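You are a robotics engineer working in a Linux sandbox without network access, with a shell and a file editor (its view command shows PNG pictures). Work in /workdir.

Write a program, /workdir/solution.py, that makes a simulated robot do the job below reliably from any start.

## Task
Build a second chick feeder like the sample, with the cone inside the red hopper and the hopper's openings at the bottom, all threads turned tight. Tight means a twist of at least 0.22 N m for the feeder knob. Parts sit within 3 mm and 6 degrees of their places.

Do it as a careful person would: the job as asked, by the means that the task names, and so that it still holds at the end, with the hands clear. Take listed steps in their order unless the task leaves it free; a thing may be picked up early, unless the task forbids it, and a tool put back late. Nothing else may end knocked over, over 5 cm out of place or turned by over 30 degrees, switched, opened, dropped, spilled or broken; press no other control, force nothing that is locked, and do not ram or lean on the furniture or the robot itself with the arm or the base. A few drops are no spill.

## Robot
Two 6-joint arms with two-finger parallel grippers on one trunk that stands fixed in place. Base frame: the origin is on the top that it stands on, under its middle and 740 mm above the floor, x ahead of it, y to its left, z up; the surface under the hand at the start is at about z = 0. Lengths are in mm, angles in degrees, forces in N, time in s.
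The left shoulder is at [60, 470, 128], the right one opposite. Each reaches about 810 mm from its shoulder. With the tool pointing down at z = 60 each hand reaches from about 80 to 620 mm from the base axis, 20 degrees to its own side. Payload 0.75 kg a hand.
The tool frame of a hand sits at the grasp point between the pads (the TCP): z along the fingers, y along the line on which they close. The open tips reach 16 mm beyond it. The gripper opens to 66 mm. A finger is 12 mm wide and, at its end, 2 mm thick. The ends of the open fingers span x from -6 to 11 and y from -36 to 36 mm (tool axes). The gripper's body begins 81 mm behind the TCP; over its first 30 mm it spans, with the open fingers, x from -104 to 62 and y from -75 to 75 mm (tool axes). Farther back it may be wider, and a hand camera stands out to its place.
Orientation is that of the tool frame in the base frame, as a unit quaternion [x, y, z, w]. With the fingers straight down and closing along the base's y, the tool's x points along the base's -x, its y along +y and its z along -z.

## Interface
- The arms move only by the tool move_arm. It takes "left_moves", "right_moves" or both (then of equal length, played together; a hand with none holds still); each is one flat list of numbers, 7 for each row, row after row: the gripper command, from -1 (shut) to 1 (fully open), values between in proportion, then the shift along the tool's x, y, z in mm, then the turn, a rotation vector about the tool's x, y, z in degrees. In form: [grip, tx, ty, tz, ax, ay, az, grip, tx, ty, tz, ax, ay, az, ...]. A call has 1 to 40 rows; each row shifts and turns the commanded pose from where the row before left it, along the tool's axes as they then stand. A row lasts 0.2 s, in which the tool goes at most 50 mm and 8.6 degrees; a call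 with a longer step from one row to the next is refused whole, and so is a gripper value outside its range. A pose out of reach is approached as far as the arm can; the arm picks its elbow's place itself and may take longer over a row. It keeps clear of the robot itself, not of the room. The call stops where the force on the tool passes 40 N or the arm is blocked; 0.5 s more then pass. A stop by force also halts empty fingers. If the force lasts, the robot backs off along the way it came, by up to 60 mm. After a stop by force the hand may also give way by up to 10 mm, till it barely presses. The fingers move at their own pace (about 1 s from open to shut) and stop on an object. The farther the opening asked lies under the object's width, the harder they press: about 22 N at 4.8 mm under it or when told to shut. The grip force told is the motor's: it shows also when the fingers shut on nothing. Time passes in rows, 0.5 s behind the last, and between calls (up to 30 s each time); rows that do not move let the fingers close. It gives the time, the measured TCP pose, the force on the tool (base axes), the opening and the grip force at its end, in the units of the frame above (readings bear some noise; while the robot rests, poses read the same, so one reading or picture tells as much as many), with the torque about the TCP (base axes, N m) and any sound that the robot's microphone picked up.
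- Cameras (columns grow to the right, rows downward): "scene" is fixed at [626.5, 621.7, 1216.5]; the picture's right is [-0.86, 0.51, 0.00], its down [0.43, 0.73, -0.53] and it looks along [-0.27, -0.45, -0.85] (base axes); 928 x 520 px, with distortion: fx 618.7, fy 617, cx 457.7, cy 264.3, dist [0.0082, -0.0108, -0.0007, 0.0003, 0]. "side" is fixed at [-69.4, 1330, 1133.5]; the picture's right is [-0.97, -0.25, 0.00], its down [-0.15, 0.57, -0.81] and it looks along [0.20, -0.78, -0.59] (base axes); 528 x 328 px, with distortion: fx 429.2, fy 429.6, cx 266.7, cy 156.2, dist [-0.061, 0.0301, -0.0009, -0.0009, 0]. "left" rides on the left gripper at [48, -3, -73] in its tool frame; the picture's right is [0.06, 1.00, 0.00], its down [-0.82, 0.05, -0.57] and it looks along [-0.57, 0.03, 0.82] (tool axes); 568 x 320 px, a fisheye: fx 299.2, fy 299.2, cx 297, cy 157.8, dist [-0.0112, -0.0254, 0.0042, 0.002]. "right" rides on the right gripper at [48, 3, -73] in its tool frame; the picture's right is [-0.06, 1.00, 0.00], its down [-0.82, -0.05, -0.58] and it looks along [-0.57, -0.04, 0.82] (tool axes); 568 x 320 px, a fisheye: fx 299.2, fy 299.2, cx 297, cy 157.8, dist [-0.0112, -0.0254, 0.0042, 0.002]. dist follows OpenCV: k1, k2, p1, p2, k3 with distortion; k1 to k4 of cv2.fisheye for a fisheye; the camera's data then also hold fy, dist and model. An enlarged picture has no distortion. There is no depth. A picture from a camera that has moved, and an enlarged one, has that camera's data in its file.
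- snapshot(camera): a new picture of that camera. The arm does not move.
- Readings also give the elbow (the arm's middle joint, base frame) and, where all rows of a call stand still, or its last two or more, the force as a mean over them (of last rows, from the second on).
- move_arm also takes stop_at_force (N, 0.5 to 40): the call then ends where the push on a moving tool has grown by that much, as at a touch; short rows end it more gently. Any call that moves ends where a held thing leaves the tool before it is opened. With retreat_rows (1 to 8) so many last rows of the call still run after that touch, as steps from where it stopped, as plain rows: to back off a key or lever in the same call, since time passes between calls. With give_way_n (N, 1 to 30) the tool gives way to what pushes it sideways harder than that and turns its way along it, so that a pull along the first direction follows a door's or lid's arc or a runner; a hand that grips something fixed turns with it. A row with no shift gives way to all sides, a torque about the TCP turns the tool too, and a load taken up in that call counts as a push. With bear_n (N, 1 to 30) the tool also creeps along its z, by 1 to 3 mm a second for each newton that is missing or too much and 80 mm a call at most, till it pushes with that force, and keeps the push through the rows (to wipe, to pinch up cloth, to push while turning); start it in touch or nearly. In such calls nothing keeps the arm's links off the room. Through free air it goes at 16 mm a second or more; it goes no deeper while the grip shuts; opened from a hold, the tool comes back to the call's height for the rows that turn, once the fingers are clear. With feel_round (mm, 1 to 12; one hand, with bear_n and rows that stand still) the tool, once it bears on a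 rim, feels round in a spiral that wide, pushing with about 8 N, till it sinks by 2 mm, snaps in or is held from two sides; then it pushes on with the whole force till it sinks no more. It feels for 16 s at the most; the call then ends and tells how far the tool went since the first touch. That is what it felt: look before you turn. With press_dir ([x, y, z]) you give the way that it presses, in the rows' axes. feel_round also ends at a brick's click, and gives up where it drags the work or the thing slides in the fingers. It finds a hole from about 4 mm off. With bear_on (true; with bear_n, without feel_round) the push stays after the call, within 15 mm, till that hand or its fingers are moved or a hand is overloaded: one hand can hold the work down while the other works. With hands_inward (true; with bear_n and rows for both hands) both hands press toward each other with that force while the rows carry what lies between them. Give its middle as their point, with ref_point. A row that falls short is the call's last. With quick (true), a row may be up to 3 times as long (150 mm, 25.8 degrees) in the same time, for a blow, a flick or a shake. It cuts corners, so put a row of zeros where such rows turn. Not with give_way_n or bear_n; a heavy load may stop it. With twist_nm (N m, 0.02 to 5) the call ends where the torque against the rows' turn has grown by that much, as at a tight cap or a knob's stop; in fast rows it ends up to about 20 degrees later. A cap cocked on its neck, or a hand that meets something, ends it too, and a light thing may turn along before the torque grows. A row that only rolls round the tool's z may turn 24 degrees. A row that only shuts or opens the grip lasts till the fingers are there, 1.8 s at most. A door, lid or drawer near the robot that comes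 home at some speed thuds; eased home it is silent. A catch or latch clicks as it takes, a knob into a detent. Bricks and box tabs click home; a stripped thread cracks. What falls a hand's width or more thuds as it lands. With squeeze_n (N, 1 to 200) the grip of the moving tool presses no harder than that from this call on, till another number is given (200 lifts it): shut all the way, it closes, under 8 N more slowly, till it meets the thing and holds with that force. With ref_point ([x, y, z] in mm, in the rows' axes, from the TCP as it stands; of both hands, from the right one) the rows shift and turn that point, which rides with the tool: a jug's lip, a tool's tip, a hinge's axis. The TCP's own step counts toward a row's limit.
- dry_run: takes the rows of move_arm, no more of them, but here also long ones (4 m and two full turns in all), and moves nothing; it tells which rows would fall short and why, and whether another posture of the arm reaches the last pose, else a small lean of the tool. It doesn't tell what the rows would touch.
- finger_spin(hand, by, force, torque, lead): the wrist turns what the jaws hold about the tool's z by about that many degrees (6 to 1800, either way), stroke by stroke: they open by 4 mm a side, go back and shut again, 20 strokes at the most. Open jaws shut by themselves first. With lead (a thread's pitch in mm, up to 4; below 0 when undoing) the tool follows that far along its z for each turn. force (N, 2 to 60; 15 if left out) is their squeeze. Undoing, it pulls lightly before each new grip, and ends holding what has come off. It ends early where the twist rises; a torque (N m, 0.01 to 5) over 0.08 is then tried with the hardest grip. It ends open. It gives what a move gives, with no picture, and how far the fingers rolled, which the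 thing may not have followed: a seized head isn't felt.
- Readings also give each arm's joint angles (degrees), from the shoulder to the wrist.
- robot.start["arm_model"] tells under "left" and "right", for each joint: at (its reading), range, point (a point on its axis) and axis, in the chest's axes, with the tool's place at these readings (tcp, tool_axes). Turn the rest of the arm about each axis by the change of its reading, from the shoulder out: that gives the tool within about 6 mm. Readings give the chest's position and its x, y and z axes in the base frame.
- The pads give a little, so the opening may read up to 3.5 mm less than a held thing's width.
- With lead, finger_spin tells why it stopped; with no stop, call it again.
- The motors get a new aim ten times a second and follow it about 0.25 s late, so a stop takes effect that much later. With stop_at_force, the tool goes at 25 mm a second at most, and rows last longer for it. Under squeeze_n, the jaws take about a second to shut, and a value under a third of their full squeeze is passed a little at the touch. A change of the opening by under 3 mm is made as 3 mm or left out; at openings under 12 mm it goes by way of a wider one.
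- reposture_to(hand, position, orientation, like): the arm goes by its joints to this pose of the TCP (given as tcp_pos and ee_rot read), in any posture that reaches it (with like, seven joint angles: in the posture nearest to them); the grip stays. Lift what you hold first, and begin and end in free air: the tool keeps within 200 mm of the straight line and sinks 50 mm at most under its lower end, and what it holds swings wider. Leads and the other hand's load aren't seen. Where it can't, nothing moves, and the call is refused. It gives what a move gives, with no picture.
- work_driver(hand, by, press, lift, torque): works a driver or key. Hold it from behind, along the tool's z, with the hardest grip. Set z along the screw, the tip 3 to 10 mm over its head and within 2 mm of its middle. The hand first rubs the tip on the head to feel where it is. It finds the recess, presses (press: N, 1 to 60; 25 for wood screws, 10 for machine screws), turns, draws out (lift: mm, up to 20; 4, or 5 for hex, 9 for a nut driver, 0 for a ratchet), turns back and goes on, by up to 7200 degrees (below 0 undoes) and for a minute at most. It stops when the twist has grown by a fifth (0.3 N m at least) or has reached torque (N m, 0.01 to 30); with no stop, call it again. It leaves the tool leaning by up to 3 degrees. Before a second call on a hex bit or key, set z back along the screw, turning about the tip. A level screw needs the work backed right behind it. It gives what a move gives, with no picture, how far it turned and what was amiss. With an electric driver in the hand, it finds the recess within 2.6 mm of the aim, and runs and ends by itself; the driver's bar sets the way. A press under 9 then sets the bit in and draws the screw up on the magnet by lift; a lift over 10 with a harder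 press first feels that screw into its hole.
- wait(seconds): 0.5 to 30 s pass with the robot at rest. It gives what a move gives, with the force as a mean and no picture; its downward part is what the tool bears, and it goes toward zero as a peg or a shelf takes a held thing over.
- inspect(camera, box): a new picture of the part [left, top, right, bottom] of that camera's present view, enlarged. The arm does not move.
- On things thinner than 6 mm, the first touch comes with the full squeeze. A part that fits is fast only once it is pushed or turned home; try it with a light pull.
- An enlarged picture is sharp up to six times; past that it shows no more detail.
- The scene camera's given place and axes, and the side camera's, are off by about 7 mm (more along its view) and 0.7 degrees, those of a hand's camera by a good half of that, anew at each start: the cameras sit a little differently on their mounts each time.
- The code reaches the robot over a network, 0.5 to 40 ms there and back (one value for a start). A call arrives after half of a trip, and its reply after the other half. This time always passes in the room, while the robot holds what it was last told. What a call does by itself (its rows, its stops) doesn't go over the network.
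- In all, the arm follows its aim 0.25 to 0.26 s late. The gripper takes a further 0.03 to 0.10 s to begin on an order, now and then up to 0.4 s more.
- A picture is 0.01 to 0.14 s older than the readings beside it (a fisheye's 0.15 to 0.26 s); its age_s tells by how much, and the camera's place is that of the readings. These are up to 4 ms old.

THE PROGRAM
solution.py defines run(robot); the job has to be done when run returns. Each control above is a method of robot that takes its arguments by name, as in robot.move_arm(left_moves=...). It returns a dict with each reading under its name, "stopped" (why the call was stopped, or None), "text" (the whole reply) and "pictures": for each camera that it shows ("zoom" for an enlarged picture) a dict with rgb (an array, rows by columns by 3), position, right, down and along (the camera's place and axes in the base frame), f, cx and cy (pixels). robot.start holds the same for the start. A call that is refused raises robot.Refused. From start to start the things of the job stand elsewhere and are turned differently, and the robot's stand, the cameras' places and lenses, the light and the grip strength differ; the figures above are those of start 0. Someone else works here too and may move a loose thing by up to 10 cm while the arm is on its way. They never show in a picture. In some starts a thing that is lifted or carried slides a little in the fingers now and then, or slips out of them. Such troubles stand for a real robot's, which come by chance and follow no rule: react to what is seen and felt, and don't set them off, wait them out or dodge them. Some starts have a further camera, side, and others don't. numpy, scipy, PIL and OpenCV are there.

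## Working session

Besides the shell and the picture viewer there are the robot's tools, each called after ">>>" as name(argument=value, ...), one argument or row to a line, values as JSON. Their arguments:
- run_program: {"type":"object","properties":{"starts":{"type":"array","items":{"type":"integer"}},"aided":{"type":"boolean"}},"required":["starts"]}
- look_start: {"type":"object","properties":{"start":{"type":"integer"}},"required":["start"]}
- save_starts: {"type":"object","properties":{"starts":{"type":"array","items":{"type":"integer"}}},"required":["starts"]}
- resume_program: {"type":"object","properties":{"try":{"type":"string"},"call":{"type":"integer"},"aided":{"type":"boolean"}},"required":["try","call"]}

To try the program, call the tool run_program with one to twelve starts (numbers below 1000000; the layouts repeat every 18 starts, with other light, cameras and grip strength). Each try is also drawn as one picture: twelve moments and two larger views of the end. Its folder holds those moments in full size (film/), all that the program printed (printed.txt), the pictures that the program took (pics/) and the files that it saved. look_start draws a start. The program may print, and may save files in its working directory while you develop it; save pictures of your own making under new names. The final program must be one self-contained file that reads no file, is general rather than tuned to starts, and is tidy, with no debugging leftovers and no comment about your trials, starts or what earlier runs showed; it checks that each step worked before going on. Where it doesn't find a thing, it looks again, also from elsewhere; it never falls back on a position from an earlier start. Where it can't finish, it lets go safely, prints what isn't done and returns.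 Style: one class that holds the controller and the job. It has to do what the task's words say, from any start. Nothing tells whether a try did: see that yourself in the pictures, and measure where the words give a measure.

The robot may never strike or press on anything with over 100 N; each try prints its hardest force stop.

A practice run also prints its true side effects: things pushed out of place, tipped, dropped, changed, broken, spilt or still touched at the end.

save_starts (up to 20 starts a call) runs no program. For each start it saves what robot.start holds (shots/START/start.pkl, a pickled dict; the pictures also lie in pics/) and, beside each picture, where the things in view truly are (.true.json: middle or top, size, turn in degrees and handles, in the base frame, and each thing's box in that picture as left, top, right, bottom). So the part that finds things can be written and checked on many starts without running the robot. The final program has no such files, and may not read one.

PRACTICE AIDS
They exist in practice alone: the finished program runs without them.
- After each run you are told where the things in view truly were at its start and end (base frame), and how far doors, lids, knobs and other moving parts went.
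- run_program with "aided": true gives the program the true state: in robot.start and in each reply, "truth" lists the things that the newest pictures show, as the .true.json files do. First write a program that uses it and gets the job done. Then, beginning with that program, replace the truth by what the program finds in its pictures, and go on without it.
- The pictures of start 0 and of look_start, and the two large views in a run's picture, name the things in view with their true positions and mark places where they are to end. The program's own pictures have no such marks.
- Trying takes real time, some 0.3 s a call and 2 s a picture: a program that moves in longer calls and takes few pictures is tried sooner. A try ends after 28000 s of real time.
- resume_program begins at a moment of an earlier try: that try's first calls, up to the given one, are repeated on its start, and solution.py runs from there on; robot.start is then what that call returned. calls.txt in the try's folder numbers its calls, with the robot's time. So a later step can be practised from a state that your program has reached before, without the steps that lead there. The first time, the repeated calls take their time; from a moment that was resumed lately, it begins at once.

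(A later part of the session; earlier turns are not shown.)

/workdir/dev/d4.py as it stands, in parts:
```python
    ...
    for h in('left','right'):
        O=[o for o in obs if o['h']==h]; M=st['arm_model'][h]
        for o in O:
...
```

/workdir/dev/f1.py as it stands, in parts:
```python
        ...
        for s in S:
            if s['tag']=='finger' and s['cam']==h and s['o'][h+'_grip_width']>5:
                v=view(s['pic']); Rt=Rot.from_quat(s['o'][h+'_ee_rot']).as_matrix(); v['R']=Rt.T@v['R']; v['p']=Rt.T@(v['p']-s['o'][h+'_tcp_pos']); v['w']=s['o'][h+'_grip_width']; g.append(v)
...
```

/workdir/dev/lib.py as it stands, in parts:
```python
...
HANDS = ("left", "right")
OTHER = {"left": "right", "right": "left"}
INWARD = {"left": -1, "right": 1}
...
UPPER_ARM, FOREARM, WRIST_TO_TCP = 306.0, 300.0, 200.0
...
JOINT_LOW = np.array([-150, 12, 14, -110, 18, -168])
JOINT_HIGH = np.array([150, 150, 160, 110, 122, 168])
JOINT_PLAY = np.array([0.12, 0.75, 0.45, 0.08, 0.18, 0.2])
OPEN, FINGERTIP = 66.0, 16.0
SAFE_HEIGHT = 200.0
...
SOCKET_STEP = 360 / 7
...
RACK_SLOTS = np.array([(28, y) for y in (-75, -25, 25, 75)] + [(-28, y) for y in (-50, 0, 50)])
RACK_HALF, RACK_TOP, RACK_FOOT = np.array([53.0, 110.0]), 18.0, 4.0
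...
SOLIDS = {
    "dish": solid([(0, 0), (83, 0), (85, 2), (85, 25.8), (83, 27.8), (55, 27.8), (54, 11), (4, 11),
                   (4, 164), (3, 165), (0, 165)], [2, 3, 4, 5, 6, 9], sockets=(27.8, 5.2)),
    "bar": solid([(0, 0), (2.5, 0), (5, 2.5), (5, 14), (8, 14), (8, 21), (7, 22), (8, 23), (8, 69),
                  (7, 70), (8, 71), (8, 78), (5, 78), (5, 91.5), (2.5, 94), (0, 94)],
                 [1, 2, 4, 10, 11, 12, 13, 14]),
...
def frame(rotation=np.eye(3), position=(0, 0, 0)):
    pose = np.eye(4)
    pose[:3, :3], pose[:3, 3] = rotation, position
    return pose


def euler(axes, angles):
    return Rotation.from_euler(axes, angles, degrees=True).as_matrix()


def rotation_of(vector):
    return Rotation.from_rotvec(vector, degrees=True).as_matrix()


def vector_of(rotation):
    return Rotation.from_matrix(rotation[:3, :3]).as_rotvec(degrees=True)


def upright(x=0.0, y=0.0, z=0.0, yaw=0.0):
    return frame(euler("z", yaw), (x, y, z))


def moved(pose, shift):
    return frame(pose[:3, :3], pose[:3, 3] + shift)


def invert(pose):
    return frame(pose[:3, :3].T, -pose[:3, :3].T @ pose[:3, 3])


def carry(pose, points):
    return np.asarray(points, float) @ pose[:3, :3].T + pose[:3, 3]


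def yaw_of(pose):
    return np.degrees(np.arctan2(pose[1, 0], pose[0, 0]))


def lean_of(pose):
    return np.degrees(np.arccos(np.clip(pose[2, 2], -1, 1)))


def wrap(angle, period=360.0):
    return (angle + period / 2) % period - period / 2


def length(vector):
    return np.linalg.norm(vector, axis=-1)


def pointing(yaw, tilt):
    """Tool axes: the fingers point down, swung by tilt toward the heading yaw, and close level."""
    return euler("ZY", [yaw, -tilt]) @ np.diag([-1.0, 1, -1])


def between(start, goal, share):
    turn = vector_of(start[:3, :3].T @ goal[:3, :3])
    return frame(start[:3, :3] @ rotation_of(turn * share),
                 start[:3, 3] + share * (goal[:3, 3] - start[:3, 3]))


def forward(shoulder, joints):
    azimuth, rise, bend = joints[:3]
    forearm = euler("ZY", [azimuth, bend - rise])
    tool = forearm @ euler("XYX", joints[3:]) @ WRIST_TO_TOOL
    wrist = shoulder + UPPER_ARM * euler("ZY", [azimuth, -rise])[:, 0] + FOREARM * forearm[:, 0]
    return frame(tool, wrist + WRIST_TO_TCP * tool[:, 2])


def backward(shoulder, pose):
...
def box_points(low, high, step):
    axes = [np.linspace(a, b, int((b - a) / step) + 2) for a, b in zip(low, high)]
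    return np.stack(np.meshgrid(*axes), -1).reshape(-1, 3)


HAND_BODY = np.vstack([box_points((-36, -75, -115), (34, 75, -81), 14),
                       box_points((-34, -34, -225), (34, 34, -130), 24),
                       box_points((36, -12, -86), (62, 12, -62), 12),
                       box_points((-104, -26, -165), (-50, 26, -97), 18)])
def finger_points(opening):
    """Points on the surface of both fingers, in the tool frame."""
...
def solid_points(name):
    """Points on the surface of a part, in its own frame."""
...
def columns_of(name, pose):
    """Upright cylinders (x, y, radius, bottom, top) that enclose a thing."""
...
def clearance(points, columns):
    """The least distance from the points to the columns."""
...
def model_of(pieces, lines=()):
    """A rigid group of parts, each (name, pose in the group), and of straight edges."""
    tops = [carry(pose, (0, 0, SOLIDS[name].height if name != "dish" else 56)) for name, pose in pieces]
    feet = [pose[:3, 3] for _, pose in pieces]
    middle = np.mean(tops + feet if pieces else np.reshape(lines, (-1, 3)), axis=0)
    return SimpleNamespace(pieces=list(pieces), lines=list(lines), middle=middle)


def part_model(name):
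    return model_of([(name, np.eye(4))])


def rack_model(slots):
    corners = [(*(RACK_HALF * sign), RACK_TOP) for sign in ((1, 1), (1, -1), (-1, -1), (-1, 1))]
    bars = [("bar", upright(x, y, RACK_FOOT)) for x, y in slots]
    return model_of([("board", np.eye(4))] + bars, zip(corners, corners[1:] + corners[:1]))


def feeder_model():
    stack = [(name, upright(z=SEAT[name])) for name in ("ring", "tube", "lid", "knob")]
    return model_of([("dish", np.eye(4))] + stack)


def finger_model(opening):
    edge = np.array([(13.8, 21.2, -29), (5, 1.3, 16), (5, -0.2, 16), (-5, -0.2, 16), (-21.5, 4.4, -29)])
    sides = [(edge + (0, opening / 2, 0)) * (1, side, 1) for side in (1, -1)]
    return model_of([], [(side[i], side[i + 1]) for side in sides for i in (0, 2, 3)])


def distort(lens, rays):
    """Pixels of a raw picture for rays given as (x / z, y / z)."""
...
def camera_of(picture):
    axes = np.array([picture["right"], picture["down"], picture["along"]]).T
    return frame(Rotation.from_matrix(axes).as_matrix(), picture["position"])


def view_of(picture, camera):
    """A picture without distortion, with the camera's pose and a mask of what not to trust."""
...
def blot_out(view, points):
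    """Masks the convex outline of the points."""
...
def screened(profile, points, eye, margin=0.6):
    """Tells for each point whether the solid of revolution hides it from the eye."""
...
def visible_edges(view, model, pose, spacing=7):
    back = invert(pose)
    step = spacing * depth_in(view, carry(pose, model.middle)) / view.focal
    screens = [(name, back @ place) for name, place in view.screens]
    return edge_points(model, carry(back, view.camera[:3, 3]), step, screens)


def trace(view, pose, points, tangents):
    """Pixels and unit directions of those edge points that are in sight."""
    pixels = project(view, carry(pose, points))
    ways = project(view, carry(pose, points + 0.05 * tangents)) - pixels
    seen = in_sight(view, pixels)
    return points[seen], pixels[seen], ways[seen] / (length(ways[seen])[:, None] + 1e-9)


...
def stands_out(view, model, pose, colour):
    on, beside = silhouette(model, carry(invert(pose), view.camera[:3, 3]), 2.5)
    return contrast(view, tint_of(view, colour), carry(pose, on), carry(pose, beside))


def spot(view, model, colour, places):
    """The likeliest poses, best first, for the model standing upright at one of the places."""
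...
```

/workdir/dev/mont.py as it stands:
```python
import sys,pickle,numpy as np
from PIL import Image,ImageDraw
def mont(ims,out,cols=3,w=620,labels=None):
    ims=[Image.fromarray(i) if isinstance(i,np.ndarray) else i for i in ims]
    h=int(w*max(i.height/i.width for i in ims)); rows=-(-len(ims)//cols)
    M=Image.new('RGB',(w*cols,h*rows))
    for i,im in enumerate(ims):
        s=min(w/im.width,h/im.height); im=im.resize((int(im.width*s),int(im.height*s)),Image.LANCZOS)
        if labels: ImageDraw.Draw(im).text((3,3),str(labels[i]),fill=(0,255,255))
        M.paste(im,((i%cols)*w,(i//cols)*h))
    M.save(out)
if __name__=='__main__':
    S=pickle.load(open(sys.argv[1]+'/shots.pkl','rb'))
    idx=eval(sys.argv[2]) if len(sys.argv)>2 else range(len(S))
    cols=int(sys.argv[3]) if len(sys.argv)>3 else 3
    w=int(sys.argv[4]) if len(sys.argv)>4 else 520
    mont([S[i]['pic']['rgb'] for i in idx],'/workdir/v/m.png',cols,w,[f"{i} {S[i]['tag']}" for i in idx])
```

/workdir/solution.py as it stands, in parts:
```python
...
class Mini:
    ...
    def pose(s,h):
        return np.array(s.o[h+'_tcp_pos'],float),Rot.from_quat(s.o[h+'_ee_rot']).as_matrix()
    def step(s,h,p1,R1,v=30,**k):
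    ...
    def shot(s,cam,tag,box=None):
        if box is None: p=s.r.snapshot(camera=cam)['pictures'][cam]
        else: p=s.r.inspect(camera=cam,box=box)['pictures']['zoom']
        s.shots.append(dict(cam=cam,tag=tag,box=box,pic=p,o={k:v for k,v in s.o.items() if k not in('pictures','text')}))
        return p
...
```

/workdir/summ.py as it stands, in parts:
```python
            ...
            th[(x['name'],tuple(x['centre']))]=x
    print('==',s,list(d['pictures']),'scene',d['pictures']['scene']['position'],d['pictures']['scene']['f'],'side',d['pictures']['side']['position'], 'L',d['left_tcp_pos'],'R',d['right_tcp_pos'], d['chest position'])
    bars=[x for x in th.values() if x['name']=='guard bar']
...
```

```bash
cd /workdir; cat > dev/k1.py <<'E'
from lib import *
import pickle
np.set_printoptions(suppress=True,precision=2,linewidth=200)
S=np.array([60,470,128.])
def jac(q):
    T=forward(S,q); J=[]
    for j in range(6):
        U=forward(S,q+np.eye(6)[j]*.01); J.append(np.r_[(U[:3,3]-T[:3,3])/1000,np.radians(vector_of(U[:3,:3]@T[:3,:3].T))]/np.radians(.01))
    return np.array(J)
for r in('009_start14','009_start35'):
    O=pickle.load(open(f'runs/{r}/play.pkl','rb'))
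    for a,b in((1,71),(72,142)):
        tau=np.array([jac(o['qm'])@np.r_[o['F'],o['M']] for o in O[a:b]]); L=np.radians([o['qc']-o['qm'] for o in O[a:b]])
        k=[np.polyfit(L[:,j],tau[:,j],1) for j in range(6)]
        print(r,'k',np.array(k)[:,0],'corr',np.array([np.corrcoef(L[:,j],tau[:,j])[0,1] for j in range(6)]),'tau range',np.percentile(tau,5,axis=0),np.percentile(tau,95,axis=0))
E
python3 dev/k1.py
```

```text
009_start14 k [-31.75   8.53 -80.67  -4.64  21.91  -2.49] corr [-0.26  0.19 -0.53 -0.13  0.12 -0.38] tau range [-0.42 -0.71 -1.58 -0.18 -1.18 -0.04] [0.3  0.59 1.2  0.16 0.87 0.03]
009_start14 k [-26.19  -4.56 -61.17  12.98  31.92   0.09] corr [-0.28 -0.08 -0.52  0.25  0.26  0.02] tau range [-0.55 -0.89 -1.4  -0.2  -0.96 -0.04] [0.47 0.77 1.3  0.15 0.86 0.03]
009_start35 k [  10.28   15.91 -105.01   -6.1    20.72    0.01] corr [ 0.09  0.27 -0.63 -0.08  0.09  0.  ] tau range [-0.35 -0.89 -1.71 -0.18 -1.24 -0.03] [0.34 0.64 1.41 0.13 0.95 0.03]
009_start35 k [-32.38  -3.9  -64.94   6.19  25.    -0.38] corr [-0.2  -0.06 -0.58  0.24  0.21 -0.08] tau range [-0.5  -0.88 -1.57 -0.17 -1.1  -0.02] [0.5  0.88 1.57 0.16 1.06 0.04]
```

```bash
cd /workdir; cat > src/c_motion.py <<'E'
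# ----------------------------------------------------------------------- controller and job

class FeederBuilder:
    def __init__(self, robot):
        self.robot = robot
        self.reading = robot.start
        self.lenses = robot.start["pictures"]
        self.arms = {}
        self.things = {}  # poses of the dish, the loose parts, the rack and the sample
        self.slots = []  # places in the rack that still hold a bar
        self.fitted = []  # (name, pose on the dish) of the parts that are in place
        self.sightings = []  # views of the dish, from which the arms' errors are reckoned
        for hand in HANDS:
            shoulder = np.add(robot.start["arm_model"][hand]["point"][1], robot.start["chest position"])
            mount = invert(self.read_pose(hand)) @ camera_of(self.lenses[hand])
            self.arms[hand] = SimpleNamespace(
                shoulder=shoulder, given_mount=mount, seen_mount=mount, mount=mount, offsets=np.zeros(6),
                aim=backward(shoulder, self.read_pose(hand)), sag=np.zeros(6), sense=np.zeros(6),
                opening=OPEN, held=None)

    # ---- where things are

    def read_pose(self, hand):
        return frame(Rotation.from_quat(self.reading[hand + "_ee_rot"]).as_matrix(), self.reading[hand + "_tcp_pos"])

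    def joints(self, hand):
        return backward(self.arms[hand].shoulder, self.read_pose(hand))

    def tool_at(self, hand, joints):
        return forward(self.arms[hand].shoulder, joints + self.arms[hand].offsets)

    def tool(self, hand):
        return self.tool_at(hand, self.joints(hand))

    def joints_for(self, hand, pose):
        return backward(self.arms[hand].shoulder, pose) - self.arms[hand].offsets

    def width(self, hand):
        return self.reading[hand + "_grip_width"]

    def bearing(self, hand, point):
        x, y = np.subtract(point[:2], self.arms[hand].shoulder[:2])
        return np.degrees(np.arctan2(y, x))

    def distance(self, hand, point):
        return length(np.subtract(point[:2], self.arms[hand].shoulder[:2]))

    def reaches(self, hand, pose, spare=0.0):
        joints = self.joints_for(hand, pose)
        return bool(((joints > JOINT_LOW + spare) & (joints < JOINT_HIGH - spare)).all())

    def model(self, name):
        if name == "dish":
            return model_of([("dish", np.eye(4))] + self.fitted)
        if name == "rack":
            return rack_model(self.slots)
        return feeder_model() if name == "sample" else part_model(name)

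    def pieces(self, without=None):
        """(name, pose) of all that stands on the table, but for the part at the pose `without`."""
        pieces = [(name, pose @ place) for thing, pose in self.things.items()
                  for name, place in self.model(thing).pieces]
        return [(name, pose) for name, pose in pieces
                if without is None or length(pose[:3, 3] - without[:3, 3]) > 0.5 or lean_of(invert(pose) @ without) > 1]

    def limbs(self, hand):
        """Balls (middle, radius) along the hand and the forearm."""
        arm, tool = self.arms[hand], self.tool(hand)
        azimuth, rise = (self.joints(hand) + arm.offsets)[:2]
        elbow = arm.shoulder + UPPER_ARM * euler("ZY", [azimuth, -rise])[:, 0]
        wrist = carry(tool, (0, 0, -WRIST_TO_TCP))
        balls = [(carry(tool, point), radius) for point, radius in (
            ((0, 0, -25), 45), ((0, 45, -90), 42), ((0, -45, -90), 42), ((0, 0, -150), 45), ((-75, 0, -130), 40))]
        return balls + [(point, 45) for point in np.linspace(wrist, elbow, 6)]

    def obstacles(self, hand, without=None):
        columns = [(0, 0, 50, 0, 75), (0, 0, 24, 75, 900)]
        columns += [(*arm.shoulder[:2], 105, 0, 130) for arm in self.arms.values()]
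        columns += [(x, y, r, z - r, z + r) for (x, y, z), r in self.limbs(OTHER[hand])]
        if "sample" in self.things:
            columns.append((*self.things["sample"][:2, 3], 88, 0, 110))
        return columns + [column for name, pose in self.pieces(without) for column in columns_of(name, pose)]

    def hull(self, hand):
        """Points on the hand and on what it holds, in the tool frame."""
        arm = self.arms[hand]
        points = [HAND_BODY, finger_points(max(self.width(hand), arm.opening))]
        if arm.held:
            points.append(carry(arm.held.pose, solid_points(arm.held.name)))
        return np.vstack(points)

    # ---- moving

    def send(self, hand, aims, **options):
        """Commands the arm through the given joint angles."""
        arm = self.arms[hand]
        last, rows = forward(arm.shoulder, arm.aim), []
        for aim in [*aims, aims[-1]]:
            goal = forward(arm.shoulder, aim)
            step = invert(last) @ goal
            for left in range(int(max(length(step[:3, 3]) / 48, length(vector_of(step)) / 8.4)) + 1, 0, -1):
                step = invert(last) @ between(last, goal, 1 / left)
                rows.append([2 * arm.opening / OPEN - 1, *step[:3, 3], *vector_of(step)])
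                last = last @ step
        arm.aim = aims[-1]
        for first in range(0, len(rows), 40):
            moves = [float(value) for row in rows[first:first + 40] for value in row]
            self.reading = self.robot.move_arm(**{hand + "_moves": moves}, **options)
            if self.reading["stopped"]:
                self.resync(hand)
                return False
        return True

    def resync(self, hand):
        arm = self.arms[hand]
        arm.sense = np.zeros(6)
        arm.aim = self.joints(hand) + arm.sag

    def follow(self, hand, path, touching=False, **options):
        """Takes the joints through the path, aiming ahead of each by its play and its sag."""
        arm = self.arms[hand]
        anchor, aims = self.joints(hand), []
        for joints in path:
            turning = np.abs(joints - anchor) > 0.06
            arm.sense = np.where(turning, np.sign(joints - anchor), arm.sense)
            anchor = np.where(turning, joints, anchor)
            aims.append(joints + arm.sag + arm.sense * JOINT_PLAY)
        unhindered = self.send(hand, aims, **options)
        if unhindered and not touching:
            arm.sag = np.clip(arm.aim - self.joints(hand) - arm.sense * JOINT_PLAY, -4, 4)
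        return unhindered

    def glide(self, hand, goal, pace=12.0, **options):
        """Moves the tool along a straight line, by pace mm a row on average."""
        start = self.tool(hand)
        step = invert(start) @ goal
        rows = int(max(length(step[:3, 3]) / pace, length(vector_of(step)) / 5)) + 3
        shares = np.sin(np.linspace(0, np.pi / 2, rows + 1)[1:])
        return self.follow(hand, [self.joints_for(hand, between(start, goal, s)) for s in shares], **options)

    def settle(self, hand, goal, tolerance=1.0, point=(0, 0, 0)):
        """Brings a point of the tool to where goal has it, to within tolerance sideways."""
        for _ in range(7):
            tool = self.tool(hand)
            miss = carry(goal, point) - carry(tool, point)
            if (length(miss[:2]) < tolerance and abs(miss[2]) < 1.5 + tolerance
                    and length(vector_of(invert(tool) @ goal)) < 0.5 + tolerance / 2):
                return
            self.glide(hand, goal)

    def rising(self, hand, pose, height):
        """Poses from this one up to the height, drawn in or out as far as the arm's reach asks."""
        poses = [pose]
        outward = euler("z", self.bearing(hand, pose[:3, 3]))[:, 0]
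        while poses[-1][2, 3] < height - 1:
            higher = moved(poses[-1], (0, 0, min(20, height - poses[-1][2, 3])))
            options = (moved(higher, shift * outward) for shift in sorted(range(-100, 60, 5), key=abs))
            higher = next((option for option in options if self.reaches(hand, option)), None)
            if higher is None:
                break
            poses.append(higher)
        return poses

    def route(self, hand, goal, height):
        """Joint angles that lead up to the height, across and down to the goal, in steps of a row."""
        up, down = self.rising(hand, self.tool(hand), height), self.rising(hand, goal, height)[::-1]
        start, end = self.joints_for(hand, up[-1]), self.joints_for(hand, down[0])
        rows = int(max(np.abs((end - start) / (3.5, 3.5, 5, 6, 6, 7.5)).max(), 1)) + 1
        across = []
        for share in np.linspace(0, 1, rows + 1)[1:-1]:
            pose = self.tool_at(hand, start + share * (end - start))
            across.append(self.rising(hand, pose, up[-1][2, 3] + share * (down[0][2, 3] - up[-1][2, 3]))[-1])
        path = [self.joints_for(hand, pose) for pose in up + across + down]
        return path[1:-1] + [path[-1] + share * (path[-2] - path[-1]) for share in (0.4, 0.12, 0)]

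    def travel(self, hand, goal):
        """Takes the tool to the goal, clear of all that is known and high over all that may have moved."""
        if not self.reaches(hand, goal, -4):
            raise RuntimeError(f"the {hand} hand can't reach its goal")
        hull, columns, start = self.hull(hand), self.obstacles(hand), self.tool(hand)
        wanted = min(14, *(clearance(carry(pose, hull), columns) - 3 for pose in (start, goal)))
        high = SAFE_HEIGHT - min(carry(moved(pose, -pose[:3, 3]), hull)[:, 2].min() for pose in (start, goal))
        near = length(goal[:2, 3] - start[:2, 3]) < 90
        best = (-np.inf, None)
        for height in [0, max(start[2, 3], goal[2, 3]) + 25] * bool(near) + [high, high + 40, high + 90, high - 40]:
            path = self.route(hand, goal, height)
            room = min(clearance(carry(self.tool_at(hand, joints), hull), columns) for joints in path)
            best = max(best, (room, path), key=lambda option: option[0])
            if room >= wanted:
                break
        if best[0] < min(wanted, 3):
            raise RuntimeError(f"the {hand} hand has no free way")
        if not self.follow(hand, best[1]):
            raise RuntimeError(f"the {hand} hand met something on its way")

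    def outlook(self, hand, bearing, radius=230.0, tilt=-8.0):
        """A pose high over the table at that bearing from the shoulder, counted toward the middle."""
        axes = euler("z", INWARD[hand] * bearing)
        return frame(pointing(INWARD[hand] * bearing, tilt),
                     self.arms[hand].shoulder * (1, 1, 0) + axes @ (radius, 0, 330))

    def park(self, hand):
        home = self.outlook(hand, 5, 270, 0)
        if length(home[:3, 3] - self.tool(hand)[:3, 3]) > 30:
            self.travel(hand, home)

    def set_opening(self, hand, opening, **options):
        self.arms[hand].opening = float(np.clip(opening, 0, OPEN))
        self.send(hand, [self.arms[hand].aim], **options)

E
cat > src/d_look.py <<'E'
    # ---- looking

    def take_view(self, camera, target=None, radius=0.0):
        """A new picture; with a target, enlarged round a ball there. None if that is out of sight."""
        if target is None:
            picture = self.robot.snapshot(camera=camera)["pictures"][camera]
        else:
            lens = self.lenses[camera]
            eye = self.tool(camera) @ self.arms[camera].mount if camera in HANDS else camera_of(lens)
            x, y, z = carry(invert(eye), target)
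            if z < 20:
                return None
            half = max(radius * length((x, y, z)) / z**2, 0.1)
            corners = distort(lens, np.array([x, y]) / z + half * np.array([(-1, -1), (1, -1), (1, 1), (-1, 1)]))
            low = np.maximum(corners.min(0), 0).astype(int)
            high = np.minimum(corners.max(0), lens["rgb"].shape[1::-1]).astype(int)
            if (high - low).min() < 16:
                return None
            picture = self.robot.inspect(camera=camera, box=[*low.tolist(), *high.tolist()])["pictures"]["zoom"]
        eye, joints = camera_of(picture), None
        if camera in HANDS:
            arm = self.arms[camera]
            joints = backward(arm.shoulder, eye @ invert(arm.given_mount))
            eye = self.tool_at(camera, joints) @ arm.mount
        view = view_of(picture, eye)
        view.joints = joints
        return view

    def look(self, camera, target=None, radius=0.0):
        """A new view in which the robot's own hands are masked."""
        view = self.take_view(camera, target, radius)
        for hand in HANDS if view else ():
            tool, fingers = self.tool(hand), finger_points(self.width(hand))
            if hand == camera:
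                tool = view.camera @ invert(self.arms[hand].mount)
            for side in (fingers[fingers[:, 1] > 0], fingers[fingers[:, 1] < 0]):
                blot_out(view, carry(tool, side[side[:, 2] > -30]))
                blot_out(view, carry(tool, side[side[:, 2] < -25]))
            if hand != camera:
                for middle, size in self.limbs(hand)[1:]:
                    blot_out(view, middle + box_points((-0.75 * size,) * 3, (0.75 * size,) * 3, 99))
        return view

    def screens(self, without=()):
        """What may hide things: all parts on the table and in the hands, but those at the given poses."""
        pieces = self.pieces() + [(arm.held.name, self.tool(hand) @ arm.held.pose)
                                  for hand, arm in self.arms.items() if arm.held]
        return [(name, pose) for name, pose in pieces if name != "board"
                and not any(name == other and np.allclose(pose, place, atol=0.01) for other, place in without)]

    def measure(self, camera, name, guess, span=12.0, doubt=(25, 25, 1.2, 0.4, 0.4, 6), turns=(0,), model=None):
        """Fits a thing near the guess in an enlarged view; None where the picture doesn't bear it out."""
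        model = model or self.model(name)
        size = max(length(carry(place, solid_points(part)) - model.middle).max() for part, place in model.pieces)
        view = self.look(camera, carry(guess, model.middle), min(size, 125) + span + 4)
        if view is None:
            return None
        own = self.things.get(name, guess)
        view.screens = self.screens([(part, own @ place) for part, place in model.pieces])
        found = fit(view, model, guess, doubt, span, turns)
        found.view = view
        return found if found.score > 0.55 else None

    def viewpoints(self, hand, target, distances, tilts=(0, 20, 40, -15), turns=(0, 30, -30, 60, -60, 95, -95)):
        """Free poses from which the hand's camera has the target in the clear part of its picture."""
        hull, columns, screens = self.hull(hand), self.obstacles(hand), self.screens()
        eye, sight = self.arms[hand].mount[:3, 3], euler("y", -21)[:, 2]
        for distance in distances:
            for tilt in tilts:
                for turn in turns:
                    axes = pointing(self.bearing(hand, target) + turn, tilt)
                    pose = frame(axes, target - axes @ (eye + distance * sight))
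                    if not self.reaches(hand, pose, 4) or clearance(carry(pose, hull), columns) < 30:
                        continue
                    if not any(screened(SOLIDS[name].profile, carry(invert(place), [target]),
                                        carry(invert(place), carry(pose, eye)), 60)[0]
                               for name, place in screens if name != "dish"):
                        yield pose

    def face(self, hand, target, distance):
        """Takes the hand's camera to where it sees the target well; False if there is no such place."""
        pose = next(self.viewpoints(hand, target, distance * np.array([1, 1.25, 1.55, 1.9])), None)
        if pose is not None:
            self.make_way(hand, pose)
            self.travel(hand, pose)
        return pose is not None

    def make_way(self, hand, pose):
        """Parks the other hand if it stands anywhere near the pose."""
        if min(length(middle[:2] - pose[:2, 3]) for middle, _ in self.limbs(OTHER[hand])) < 330:
            self.park(OTHER[hand])

    # ---- finding the parts

    def search_view(self, camera, names, rough):
        """Looks for the named things in one picture and confirms them in enlarged ones."""
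        view = self.look(camera)
        for name in names:
            for part, pose in self.screens():
                blot_out(view, carry(pose, solid_points(part)))
            if "rack" in self.things:
                blot_out(view, carry(self.things["rack"], box_points((*-RACK_HALF, 0), (*RACK_HALF, RACK_TOP), 300)))
            model, colour = self.model(name), SOLIDS[name].colour if name in SOLIDS else "wood"
            small = name in ("cone", "tube", "lid", "knob")
            places = box_points((-60, -720, 0), (700, 720, 0), 3 if small else 6)[::2]
            for score, guess in spot(view, model, colour, places):
                if score < (0.5 if name == "sample" else 0.62):
                    break
                doubt = (30, 30, 20, 4, 4, 8) if rough else (25, 25, 2, 0.6, 0.6, 8)
                turns = {"dish": (0, 17, 34), "ring": (0, 17, 34), "rack": (0, 180)}.get(name, (0,))
                found = self.measure(camera, name, guess, 10 if small else 25, doubt, turns)
                if found and self.is_credible(name, found):
                    self.things[name] = found.pose
                    break

    def is_credible(self, name, found):
        if name == "sample":
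            return True
        colour = SOLIDS[name].colour if name in SOLIDS else "wood"
        return found.score > 0.68 and stands_out(found.view, self.model(name), found.pose, colour) > 0.5

    def search(self, names, rough=False):
        """Looks over the table from one place after another till all the named things are found."""
        for name in names:
            self.things.pop(name, None)
        for radius, tilt, bearings in ((230, -8, (55, 25, 80, -5)), (380, -5, (40, 65, 15, -15)), (200, 12, (70, 40, 10))):
            for hand in HANDS:
                for bearing in bearings:
                    missing = [name for name in names if name not in self.things]
                    if not set(missing) - {"sample"} and (not missing or radius != 230):
                        return
                    self.park(OTHER[hand])
                    self.travel(hand, self.outlook(hand, bearing, radius, tilt))
                    self.search_view(hand, missing, rough)
        missing = [name for name in names if name not in self.things and name != "sample"]
        if missing:
            raise RuntimeError("can't find the " + ", ".join(missing))

    # ---- calibration

    def sight_fingers(self, hand):
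        """Finds where the camera truly sits, from the outline of the fingers against the dish."""
        arm, results = self.arms[hand], []
        for opening in (40, 24):
            self.set_opening(hand, opening)
            view = self.take_view(hand, carry(self.tool(hand), (0, 0, 8)), 50)
            view.camera = arm.given_mount
            model = finger_model(self.width(hand))
            results.append(max((fit(view, model, frame(position=depth * arm.given_mount[:3, 2]),
                                    (5, 5, 5, 0.4, 0.4, 0.4), 6) for depth in (-10, -5, 0, 5, 10)),
                               key=lambda result: result.score))
        self.set_opening(hand, OPEN)
        tips = [carry(result.pose, (0, 0, FINGERTIP)) for result in results]
        if min(result.score for result in results) < 0.6 or length(tips[0] - tips[1]) > 2:
            return False
        arm.mount = arm.seen_mount = moved(arm.given_mount, (0, 0, FINGERTIP) - np.mean(tips, axis=0))
        return True

    def sight_dish(self, hand, spot_number):
        """Records one view of the dish for the calibration."""
        known = sum(sighting.hand == hand for sighting in self.sightings) >= 3
        found = self.measure(hand, "dish", self.things["dish"], 20 if known else 70, (40, 40, 25, 5, 5, 8),
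                             (0,) if known else (0, 17, -17))
        if found is None or found.score < 0.68:
            return False
        self.sightings.append(SimpleNamespace(hand=hand, joints=found.view.joints, spot=spot_number,
                                              seen=invert(found.view.camera) @ found.pose))
        return True

    def solve_arms(self):
        """Fits joint offsets and camera mounts such that all views show the dish flat at one spot."""
        middle, tip = (0, 0, 28), frame(position=(0, 0, FINGERTIP))
        spots = sorted({sighting.spot for sighting in self.sightings})

        def adopt(values):
            for arm, own in zip(self.arms.values(), values[:24].reshape(2, 12)):
                arm.offsets = own[:6]
                arm.mount = tip @ frame(rotation_of(own[6:9]), own[9:]) @ invert(tip) @ arm.seen_mount

        def dish_in(sighting):
            return self.tool_at(sighting.hand, sighting.joints) @ self.arms[sighting.hand].mount @ sighting.seen

        def misses(values):
            adopt(values)
            rows = []
            for sighting in self.sightings:
                x, y, yaw = values[24:].reshape(-1, 3)[spots.index(sighting.spot)]
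                dish = dish_in(sighting)
                turns = dish[0, 2] * 57.3, dish[1, 2] * 57.3, wrap(yaw_of(dish) - yaw, SOCKET_STEP)
                rows.append(np.r_[(carry(dish, middle) - (x, y, 28)) / 0.5, np.divide(turns, 0.15)]
                            * min(1, 300 / length(sighting.seen[:3, 3])))
            return np.r_[np.ravel(rows), values[:24] / np.tile([2] * 6 + [0.4] * 3 + [0.4] * 3, 2)]

        latest = [dish_in([s for s in self.sightings if s.spot == number][-1]) for number in spots]
        start = np.r_[np.ravel([np.r_[arm.offsets, np.zeros(6)] for arm in self.arms.values()]),
                      np.ravel([(*dish[:2, 3], yaw_of(dish)) for dish in latest])]
        result = least_squares(misses, start, loss="soft_l1", f_scale=2, max_nfev=25)
        adopt(result.x)
        x, y, yaw = result.x[-3:]
        self.things["dish"] = upright(x, y, 0, yaw)
        return np.abs(result.fun[:-24]).reshape(-1, 6).max(1)

    def calibrate(self, hand, count):
        """Views the dish from very different postures and refits the arms after each view."""
        self.park(OTHER[hand])
        number = max((sighting.spot for sighting in self.sightings), default=0)
        fingers_seen = self.arms[hand].seen_mount is not self.arms[hand].given_mount
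        visited = []
        for _ in range(2 * count):
            dish = self.things["dish"][:3, 3] + (0, 0, 40)
            poses = [pose for pose in self.viewpoints(hand, dish, (300, 380, 480), turns=(0, 40, -40, 80, -80, 125, -125))
                     if pose[2, 3] > SAFE_HEIGHT + 25]
            nearest = min((length(pose[:3, 3] - dish) for pose in poses), default=0)
            poses = [pose for pose in poses if length(pose[:3, 3] - dish) < nearest + 130]
            if not poses:
                break
            postures = [self.joints_for(hand, pose) * (2, 1, 1, 1, 1, 0.5) for pose in poses]
            novelty = [min((length(posture - old) for old in visited), default=0) for posture in postures]
            visited.append(postures[np.argmax(novelty)])
            self.travel(hand, poses[np.argmax(novelty)])
            if not self.sight_dish(hand, number):
                number += 1
                self.search(["dish"], rough=True)
                self.park(OTHER[hand])
                continue
            if self.solve_arms()[-1] > 12:
                number = self.sightings[-1].spot = number + 1
                self.solve_arms()
            if not fingers_seen:
                fingers_seen = self.sight_fingers(hand)
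                self.solve_arms()
            count -= 1
            if count <= 0 and fingers_seen:
                return
        raise RuntimeError(f"the {hand} hand's camera can't be calibrated")

E
cat > src/z_job.py <<'E'
    def build(self):
        self.slots = list(RACK_SLOTS)
        self.search(["dish"], rough=True)
        for hand in sorted(HANDS, key=lambda hand: self.distance(hand, self.things["dish"][:3, 3])):
            self.calibrate(hand, 8)
        self.search(["sample", "ring", "rack", "tube", "lid", "cone", "knob"])


def run(robot):
    FeederBuilder(robot).build()
E
cat > dev/tail.py <<'E'

# ===== development only
import pickle, time, traceback, base64, sys
np.set_printoptions(suppress=True, precision=2, linewidth=220)
LOG = open('log.txt', 'w')
T0 = time.time()
def log(*a):
    print(*[round(float(x), 2) if isinstance(x, (float, np.floating)) else x for x in a], file=LOG, flush=True)
def P(T): return f"{T[:3,3].round(1)} yaw {yaw_of(T):.1f} lean {lean_of(T):.1f}"
_fit = fit; NPIC = [0]; LAST = [None]
def fit(view, model, guess, doubt, span=0.0, turns=(0,)):
    r = _fit(view, model, guess, doubt, span, turns)
    name = '+'.join(sorted({n for n, _ in model.pieces})) or 'fingers'
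    im = np.clip(view.image * 255, 0, 255).astype(np.uint8); im[view.blind > 0] = im[view.blind > 0] * 0.75 + (0, 0, 30)
    pts, px, ways = trace(view, r.pose, *visible_edges(view, model, r.pose))
    for p in px: cv2.circle(im, (int(p[0] * 16), int(p[1] * 16)), 14, (0, 255, 0), -1, cv2.LINE_AA, 4)
    NPIC[0] += 1; cv2.putText(im, f'{NPIC[0]} {name} {r.score:.2f}', (4, 22), 0, 0.7, (0, 255, 255), 2)
    cv2.imwrite(f'fit{NPIC[0]:03d}.jpg', im[..., ::-1], [cv2.IMWRITE_JPEG_QUALITY, 88])
    log(f'   fit{NPIC[0]}', name, f'{r.score:.2f} n{len(px)}', P(r.pose), 'd', (carry(r.pose, model.middle) - carry(guess, model.middle)).round(1))
    return r
class Spy:
    def __init__(s, robot): s.r = robot; s.n = 0; s.start = robot.start; s.Refused = robot.Refused; s.truth = robot.start.get('truth', [])
    def __getattr__(s, k):
        def call(**a):
            s.n += 1; o = getattr(s.r, k)(**a)
            if o.get('truth'): s.truth = o['truth']
            if o.get('stopped'): log('   STOPPED', k, o['stopped'])
            for line in o['text'].split('\n'):
                if any(w in line.lower() for w in ('sound', 'heard', 'click', 'thud', 'crack', 'short')): log('   TEXT', s.n, line[:200])
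            if k in ('finger_spin',): log('   SPIN', a, [l for l in o['text'].split('\n') if not l.startswith(('left_', 'right_', 'chest', 'truth'))][:6])
            return o
        return call
def traced(cls, name):
    f = getattr(cls, name)
    def g(self, *a, **k):
        show = lambda x: (P(x) if isinstance(x, np.ndarray) and x.shape == (4, 4) else x if isinstance(x, (str, int, float, list)) and len(str(x)) < 80 else '')
        log(f'[{self.robot.n} t{self.reading["clock"]:.0f}]', name, *[show(x) for x in a])
        if name in SAVE: save(self, name)
        try: r = f(self, *a, **k)
        except RuntimeError as e: log('   RAISED', name, e); raise
        if isinstance(r, (bool, np.bool_, float)): log('   ->', name, r)
        return r
    setattr(cls, name, g)
def save(self, tag):
    state = {k: v for k, v in self.__dict__.items() if k not in ('robot', 'reading')}
    state['lenses'] = {c: {**l, 'rgb': l['rgb'].shape} for c, l in self.lenses.items()}
    pickle.dump(state, open(f'state_{self.robot.n + CALL0}.pkl', 'wb'))
SAVE = ('install', 'install_bar', 'place_dish', 'tighten', 'mate', 'work')
for n in TRACE:
    if hasattr(FeederBuilder, n): traced(FeederBuilder, n)
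def report(b):
    for h, a in b.arms.items(): log(h, 'offsets', a.offsets, 'mount', (a.mount[:3, 3] - a.given_mount[:3, 3]))
    for n, T in b.things.items(): log(n, P(T))
def run(robot):
    spy = Spy(robot)
    if STATE:
        b = FeederBuilder.__new__(FeederBuilder); b.__dict__.update(pickle.loads(base64.b64decode(STATE))); b.robot = spy
        b.lenses = {c: {**l, 'rgb': np.zeros(l['rgb'], np.uint8)} for c, l in b.lenses.items()}
        b.reading = robot.start if 'left_tcp_pos' in robot.start else robot.wait(seconds=0.5)
        for a in b.arms.values():
            if a.seen_mount is a.given_mount: a.seen_mount = a.given_mount.copy()
    else: b = FeederBuilder(spy)
    try: experiment(b)
    except Exception:
        log(traceback.format_exc()); print(traceback.format_exc()[-400:])
    report(b); save(b, 'end'); log('calls', spy.n, 'cpu', time.process_time(), 'wall', time.time() - T0)
E
cat > dev/build.py <<'E'
"""usage: build.py final | build.py EXPERIMENT.py [state.pkl]"""
import sys,glob,base64,re
src=''.join(open(f).read() for f in sorted(glob.glob('/workdir/src/*.py')))
open('/workdir/dev/lib.py','w').write(src)
if sys.argv[1]=='final': out=src
else:
    state=base64.b64encode(open(sys.argv[2],'rb').read()).decode() if len(sys.argv)>2 else ''
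    call0=int(re.findall(r'state_(\d+)',sys.argv[2])[0]) if state else 0
    out=src+f'\nSTATE={state!r}\nCALL0={call0}\n'+open('/workdir/dev/trace.py').read()+open('/workdir/dev/'+sys.argv[1]).read()+open('/workdir/dev/tail.py').read()
compile(out,'solution.py','exec'); open('/workdir/solution.py','w').write(out)
E
echo "TRACE=('search','calibrate','sight_fingers','install','install_bar','place_dish','tighten','mate','work','pick','restage','check_hold','put_down','let_go','lower','press')" > dev/trace.py
cat > dev/x1.py <<'E'
def experiment(b):
    b.build(); log('resid', b.solve_arms()); save(b,'x')
E
cat > dev/fits.py <<'E'
import sys,glob; sys.path.insert(0,'/workdir/dev')
from mont import mont; from PIL import Image
d=glob.glob('/workdir/runs/'+sys.argv[1]+'*')[0]; idx=eval(sys.argv[2]); cols=int(sys.argv[3]) if len(sys.argv)>3 else 4; w=int(sys.argv[4]) if len(sys.argv)>4 else 400
mont([Image.open(f'{d}/fit{i:03d}.jpg') for i in idx],'/workdir/v/m.png',cols,w)
E
python3 dev/build.py x1.py
```

```text
(no output)
```

>>> run_program(
  starts=[22,33],
)

```text
start 22: the program ran to its end; ended at 41 s after 21 calls; force stops 0; side effects: none; picture: runs/011_start22/film.png
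truly, at the start (base frame, mm): feeder dish middle [213.0, -11.0, 83.0], turned -45.0 degrees; guard bar middle [263.0, 325.0, 51.0], turned -90.0 degrees; guard bar middle [263.0, 275.0, 51.0], turned -90.0 degrees; guard bar middle [263.0, 225.0, 51.0], turned -90.0 degrees; guard bar middle [263.0, 175.0, 51.0], turned -90.0 degrees; guard bar middle [207.0, 300.0, 51.0], turned -90.0 degrees; guard bar middle [207.0, 250.0, 51.0], turned -90.0 degrees; guard bar middle [207.0, 200.0, 51.0], turned -90.0 degrees; spreader cone middle [372.0, 177.0, 24.0], turned 70.0 degrees; guard ring middle [254.0, -295.0, 6.0], turned -90.0 degrees; hopper tube middle [421.0, 333.0, 63.0], turned 12.0 degrees; hopper lid middle [456.0, -158.0, 12.0], turned 166.0 degrees; feeder knob middle [409.0, 15.0, 16.0], turned -31.0 degrees; sample sign middle [560.0, -90.0, 30.0], turned -94.0 degrees; sample feeder middle [570.0, 140.0, 91.0], turned -80.0 degrees
truly, at the end (base frame, mm): feeder dish middle [213.0, -11.0, 83.0], turned -45.0 degrees; guard bar middle [263.0, 325.0, 51.0], turned -90.0 degrees; guard bar middle [263.0, 275.0, 51.0], turned -90.0 degrees; guard bar middle [263.0, 225.0, 51.0], turned -90.0 degrees; guard bar middle [263.0, 175.0, 51.0], turned -90.0 degrees; guard bar middle [207.0, 300.0, 51.0], turned -90.0 degrees; guard bar middle [207.0, 250.0, 51.0], turned -90.0 degrees; guard bar middle [207.0, 200.0, 51.0], turned -90.0 degrees; spreader cone middle [372.0, 177.0, 24.0], turned 70.0 degrees; guard ring middle [254.0, -295.0, 6.0], turned -90.0 degrees; hopper tube middle [421.0, 333.0, 63.0], turned 12.0 degrees; hopper lid middle [456.0, -158.0, 12.0], turned 166.0 degrees; feeder knob middle [409.0, 15.0, 16.0], turned -31.0 degrees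; oyster shell tin middle [648.0, 323.0, 593.0], turned -80.0 degrees; sample sign middle [560.0, -90.0, 30.0], turned -94.0 degrees; sample feeder middle [570.0, 140.0, 91.0], turned -80.0 degrees
[:3, :3]).as_rotvec(degrees=True)
           ~~~~~~~~~~~~~~~~~~~~^^^^^^^^^^^^^^^^^^
  File "scipy/spatial/transform/_rotation.pyx", line 1143, in scipy.spatial.transform._rotation.Rotation.from_matrix
ValueError: Non-positive determinant (left-handed or null coordinate frame) in rotation matrix 0: [[ 7.05e+36 -9.53e+36  1.49e+36]
 [-9.53e+36  1.29e+37 -2.01e+36]
 [ 1.49e+36 -2.01e+36  3.15e+35]].

start 33: the program ran to its end; ended at 120 s after 69 calls; force stops 0; side effects: none; picture: runs/011_start33/film.png
truly, at the start (base frame, mm): feeder dish middle [345.0, 79.0, 83.0], turned 9.0 degrees; guard bar middle [313.0, 375.0, 51.0], turned -90.0 degrees; guard bar middle [313.0, 325.0, 51.0], turned -90.0 degrees; guard bar middle [313.0, 275.0, 51.0], turned -90.0 degrees; guard bar middle [313.0, 225.0, 51.0], turned -90.0 degrees; guard bar middle [257.0, 350.0, 51.0], turned -90.0 degrees; guard bar middle [257.0, 300.0, 51.0], turned -90.0 degrees; guard bar middle [257.0, 250.0, 51.0], turned -90.0 degrees; spreader cone middle [411.0, 323.0, 24.0], turned -146.0 degrees; guard ring middle [135.0, -195.0, 6.0], turned 11.0 degrees; hopper tube middle [82.0, 84.0, 63.0], turned -43.0 degrees; hopper lid middle [430.0, -134.0, 12.0], turned -13.0 degrees; feeder knob middle [532.0, -144.0, 16.0], turned -104.0 degrees; sample feeder middle [620.0, 190.0, 91.0], turned -80.0 degrees; sample sign middle [610.0, -40.0, 30.0], turned -94.0 degrees
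truly, at the end (base frame, mm): feeder dish middle [345.0, 79.0, 83.0], turned 9.0 degrees; guard bar middle [313.0, 375.0, 51.0], turned -90.0 degrees; guard bar middle [313.0, 325.0, 51.0], turned -90.0 degrees; guard bar middle [313.0, 275.0, 51.0], turned -90.0 degrees; guard bar middle [313.0, 225.0, 51.0], turned -90.0 degrees; guard bar middle [257.0, 350.0, 51.0], turned -90.0 degrees; guard bar middle [257.0, 300.0, 51.0], turned -90.0 degrees; guard bar middle [257.0, 250.0, 51.0], turned -90.0 degrees; spreader cone middle [411.0, 323.0, 24.0], turned -146.0 degrees; guard ring middle [135.0, -195.0, 6.0], turned 11.0 degrees; hopper tube middle [82.0, 84.0, 63.0], turned -43.0 degrees; hopper lid middle [430.0, -134.0, 12.0], turned -13.0 degrees; feeder knob middle [532.0, -144.0, 16.0], turned -104.0 degrees
```

```bash
cd /workdir; python3 - <<'E'
s=open('src/c_motion.py').read()
s=s.replace('''            for left in range(int(max(length(step[:3, 3]) / 48, length(vector_of(step)) / 8.4)) + 1, 0, -1):
                step = invert(last) @ between(last, goal, 1 / left)
                rows.append([2 * arm.opening / OPEN - 1, *step[:3, 3], *vector_of(step)])
                last = last @ step
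''','''            count = int(max(length(step[:3, 3]) / 48, length(vector_of(step)) / 8.4)) + 1
            poses = [between(last, goal, share) for share in np.linspace(0, 1, count + 1)]
            for step in (invert(before) @ after for before, after in zip(poses, poses[1:])):
                rows.append([2 * arm.opening / OPEN - 1, *step[:3, 3], *vector_of(step)])
            last = goal
''')
open('src/c_motion.py','w').write(s)
E
grep -v '^  File\|^    [a-z~^]' runs/011_start33/log.txt | cut -c1-150 | head -70
```

```text
[0 t0] search ['dish']
   fit1 dish 0.84 n563 [307.1  72.5 -10.2] yaw 157.5 lean 2.5 d [  3.2  -8.6 -10.3]
[4 t7] calibrate left 8
   fit2 dish 0.85 n436 [332.7  82.4  -4.8] yaw 157.8 lean 2.1 d [25.2  9.7  5.4]
[6 t10] sight_fingers left
   fit3 fingers 0.72 n168 [ 8.3 -4.1 -9.2] yaw 0.1 lean 0.3 d [ 2.6 -3.8 -1. ]
   fit4 fingers 0.99 n161 [ 4.1 -2.   1.4] yaw 0.4 lean 0.3 d [ 1.2 -1.8  5.5]
   fit5 fingers 0.99 n161 [ 4.1 -2.   1.4] yaw 0.4 lean 0.3 d [ 4.1 -2.   1.4]
   fit6 fingers 0.99 n161 [ 4.1 -2.   1.4] yaw 0.4 lean 0.3 d [ 7.  -2.2 -2.7]
   fit7 fingers 0.99 n161 [ 4.1 -2.   1.4] yaw 0.4 lean 0.3 d [ 9.8 -2.4 -6.8]
   fit8 fingers 0.97 n176 [ 4.1 -2.   1.5] yaw 0.5 lean 0.3 d [-1.7 -1.7  9.7]
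   fit9 fingers 0.97 n176 [ 4.  -2.   1.5] yaw 0.5 lean 0.3 d [ 1.2 -1.8  5.6]
   fit10 fingers 0.97 n176 [ 4.  -2.   1.6] yaw 0.5 lean 0.3 d [ 4.  -2.   1.6]
   fit11 fingers 0.97 n176 [ 4.  -2.   1.6] yaw 0.5 lean 0.2 d [ 6.9 -2.2 -2.5]
   fit12 fingers 0.97 n176 [ 4.  -2.   1.6] yaw 0.5 lean 0.3 d [ 9.7 -2.4 -6.6]
   -> sight_fingers True
   fit13 dish 0.91 n424 [347.9  74.7   3.5] yaw 158.4 lean 2.5 d [-2.2  5.   3.5]
   fit14 dish 0.84 n435 [353.2  79.6  -1.6] yaw 164.2 lean 0.5 d [-2.6  0.3 -1.6]
   fit15 dish 0.82 n547 [352.7  82.8  -0.3] yaw 164.0 lean 0.7 d [ 0.6  2.4 -0.3]
   fit16 dish 0.86 n538 [353.6  83.2  -0.4] yaw 163.8 lean 0.2 d [ 1.   0.8 -0.4]
   fit17 dish 0.83 n535 [353.4  81.8  -0.2] yaw 164.1 lean 0.1 d [ 0.2 -0.1 -0.2]
   fit18 dish 0.85 n552 [353.4  81.8  -0.1] yaw 164.1 lean 0.0 d [ 0.1  0.1 -0.1]
   fit19 dish 0.90 n548 [353.1  81.7   0.3] yaw 163.9 lean 0.1 d [-0.2 -0.1  0.3]
[25 t47] calibrate right 8
   fit20 dish 0.90 n417 [347.3  89.9   7.1] yaw 164.2 lean 1.7 d [-6.6  7.5  7.1]
[28 t56] sight_fingers right
   fit21 fingers 0.97 n163 [ 4.1 -0.8 -2.2] yaw -0.2 lean 0.3 d [-1.7 -1.2  6. ]
   fit22 fingers 0.97 n163 [ 4.1 -0.8 -2.2] yaw -0.2 lean 0.3 d [ 1.2 -1.   1.9]
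   fit23 fingers 0.97 n163 [ 4.  -0.8 -2.1] yaw -0.2 lean 0.3 d [ 4.  -0.8 -2.1]
   fit24 fingers 0.97 n163 [ 4.  -0.8 -2.1] yaw -0.3 lean 0.3 d [ 6.9 -0.6 -6.2]
   fit25 fingers 0.99 n161 [ 4.  -0.8 -2.1] yaw -0.2 lean 0.3 d [  9.8  -0.5 -10.3]
   fit26 fingers 0.98 n180 [ 4.1 -0.8 -2.2] yaw -0.3 lean 0.3 d [-1.6 -1.2  5.9]
   fit27 fingers 0.98 n180 [ 4.1 -0.8 -2.2] yaw -0.3 lean 0.3 d [ 1.2 -1.   1.9]
   fit28 fingers 0.98 n180 [ 4.1 -0.8 -2.2] yaw -0.3 lean 0.3 d [ 4.1 -0.8 -2.2]
   fit29 fingers 0.98 n180 [ 4.1 -0.8 -2.2] yaw -0.3 lean 0.3 d [ 6.9 -0.6 -6.3]
   fit30 fingers 0.97 n180 [ 4.1 -0.8 -2.1] yaw -0.3 lean 0.3 d [  9.8  -0.5 -10.3]
   -> sight_fingers True
   fit31 dish 0.87 n397 [344.2  78.2   3.4] yaw 163.1 lean 0.2 d [-4.   0.1  3.4]
   fit32 dish 0.90 n422 [346.4  78.4   0.8] yaw 163.4 lean 0.2 d [-1.1  0.8  0.8]
   fit33 dish 0.84 n501 [348.3  76.3  -1.8] yaw 163.1 lean 0.3 d [ 0.4 -1.5 -1.8]
   fit34 dish 0.83 n542 [349.7  77.8  -1. ] yaw 163.1 lean 0.1 d [ 1.2 -0.7 -1. ]
   fit35 dish 0.89 n537 [346.7  79.1  -0. ] yaw 162.9 lean 0.3 d [-1.7  0.9 -0. ]
   fit36 dish 0.86 n540 [347.4  77.9  -0.3] yaw 163.1 lean 0.2 d [-0.9 -0.3 -0.3]
   fit37 dish 0.87 n533 [348.7  78.3  -0.7] yaw 163.1 lean 0.1 d [ 0.5  0.  -0.7]
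[47 t90] search ['sample', 'ring', 'rack', 'tube', 'lid', 'cone', 'knob']
   fit38 dish+knob+lid+ring+tube 0.22 n489 [252.3 280.2   0.8] yaw 163.3 lean 0.2 d [-10.9 -21.9   0.8]
   fit39 bar+board 0.74 n616 [289.4 299.2  -0.4] yaw -0.6 lean 0.0 d [ 2.3  9.4 -0.4]
   fit40 bar+board 0.18 n520 [616.7 -96.9  -0.1] yaw 166.5 lean 0.1 d [  6.5 -10.1  -0.1]
   fit41 lid 0.99 n164 [ 430.3 -136.2   -1.3] yaw 117.4 lean 0.1 d [ 2.6 -0.  -1.3]
   fit42 knob 0.25 n119 [ 84.9 101.6   0. ] yaw 66.1 lean 0.0 d [10.3  1.3  0. ]
   fit43 knob 0.95 n127 [ 528.8 -143.1   -0.4] yaw 131.9 lean 0.4 d [ 5.4 -4.  -0.4]
   fit44 dish+knob+lid+ring+tube 0.77 n666 [624.9 184.8  -2.4] yaw 150.6 lean 0.4 d [ 8.1 -3.  -2.4]
   fit45 bar+board 0.70 n580 [289.1 298.7  -0.7] yaw -0.6 lean 0.3 d [ 2.2 15.1 -0.7]
   fit46 bar+board 0.26 n348 [623.  -88.4   0.3] yaw -4.5 lean 0.1 d [13.8  9.7  0.3]
   fit47 cone 0.88 n172 [415.7 321.4  -0.8] yaw 159.7 lean 0.1 d [-0.  -0.4 -0.8]
   fit48 ring 0.83 n534 [ 134.9 -193.9   -2.1] yaw 113.5 lean 0.2 d [ 3.4  0.3 -2.1]
   fit49 tube 0.96 n233 [84.4 86.5  0.1] yaw 95.8 lean 0.2 d [0.7 1.  0.1]
   fit50 bar+board 0.74 n487 [289.4 274.2   0.4] yaw 179.4 lean 0.2 d [ 8.1 -9.8  0.4]
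resid [0.32 1.03 1.42 1.78 0.78 0.7  0.17 0.57 1.71 1.39 0.84 0.75 1.14 1.78 0.92 0.82]
left offsets [-0.72  0.12  0.04  1.22 -1.6  -5.9 ] mount [-1.41  2.54 -1.46]
right offsets [-0.87  0.29  0.29  0.35  1.17  0.22] mount [-3.72  0.54  1.81]
dish [348.2  78.3   0. ] yaw 163.1 lean 0.0
lid [ 430.3 -136.2   -1.3] yaw 117.4 lean 0.1
knob [ 528.8 -143.1   -0.4] yaw 131.9 lean 0.4
sample [624.9 184.8  -2.4] yaw 150.6 lean 0.4
cone [415.7 321.4  -0.8] yaw 159.7 lean 0.1
ring [ 134.9 -193.9   -2.1] yaw 113.5 lean 0.2
tube [84.4 86.5  0.1] yaw 95.8 lean 0.2
rack [289.4 274.2   0.4] yaw 179.4 lean 0.2
calls 69 cpu 18.49 wall 114.97
```

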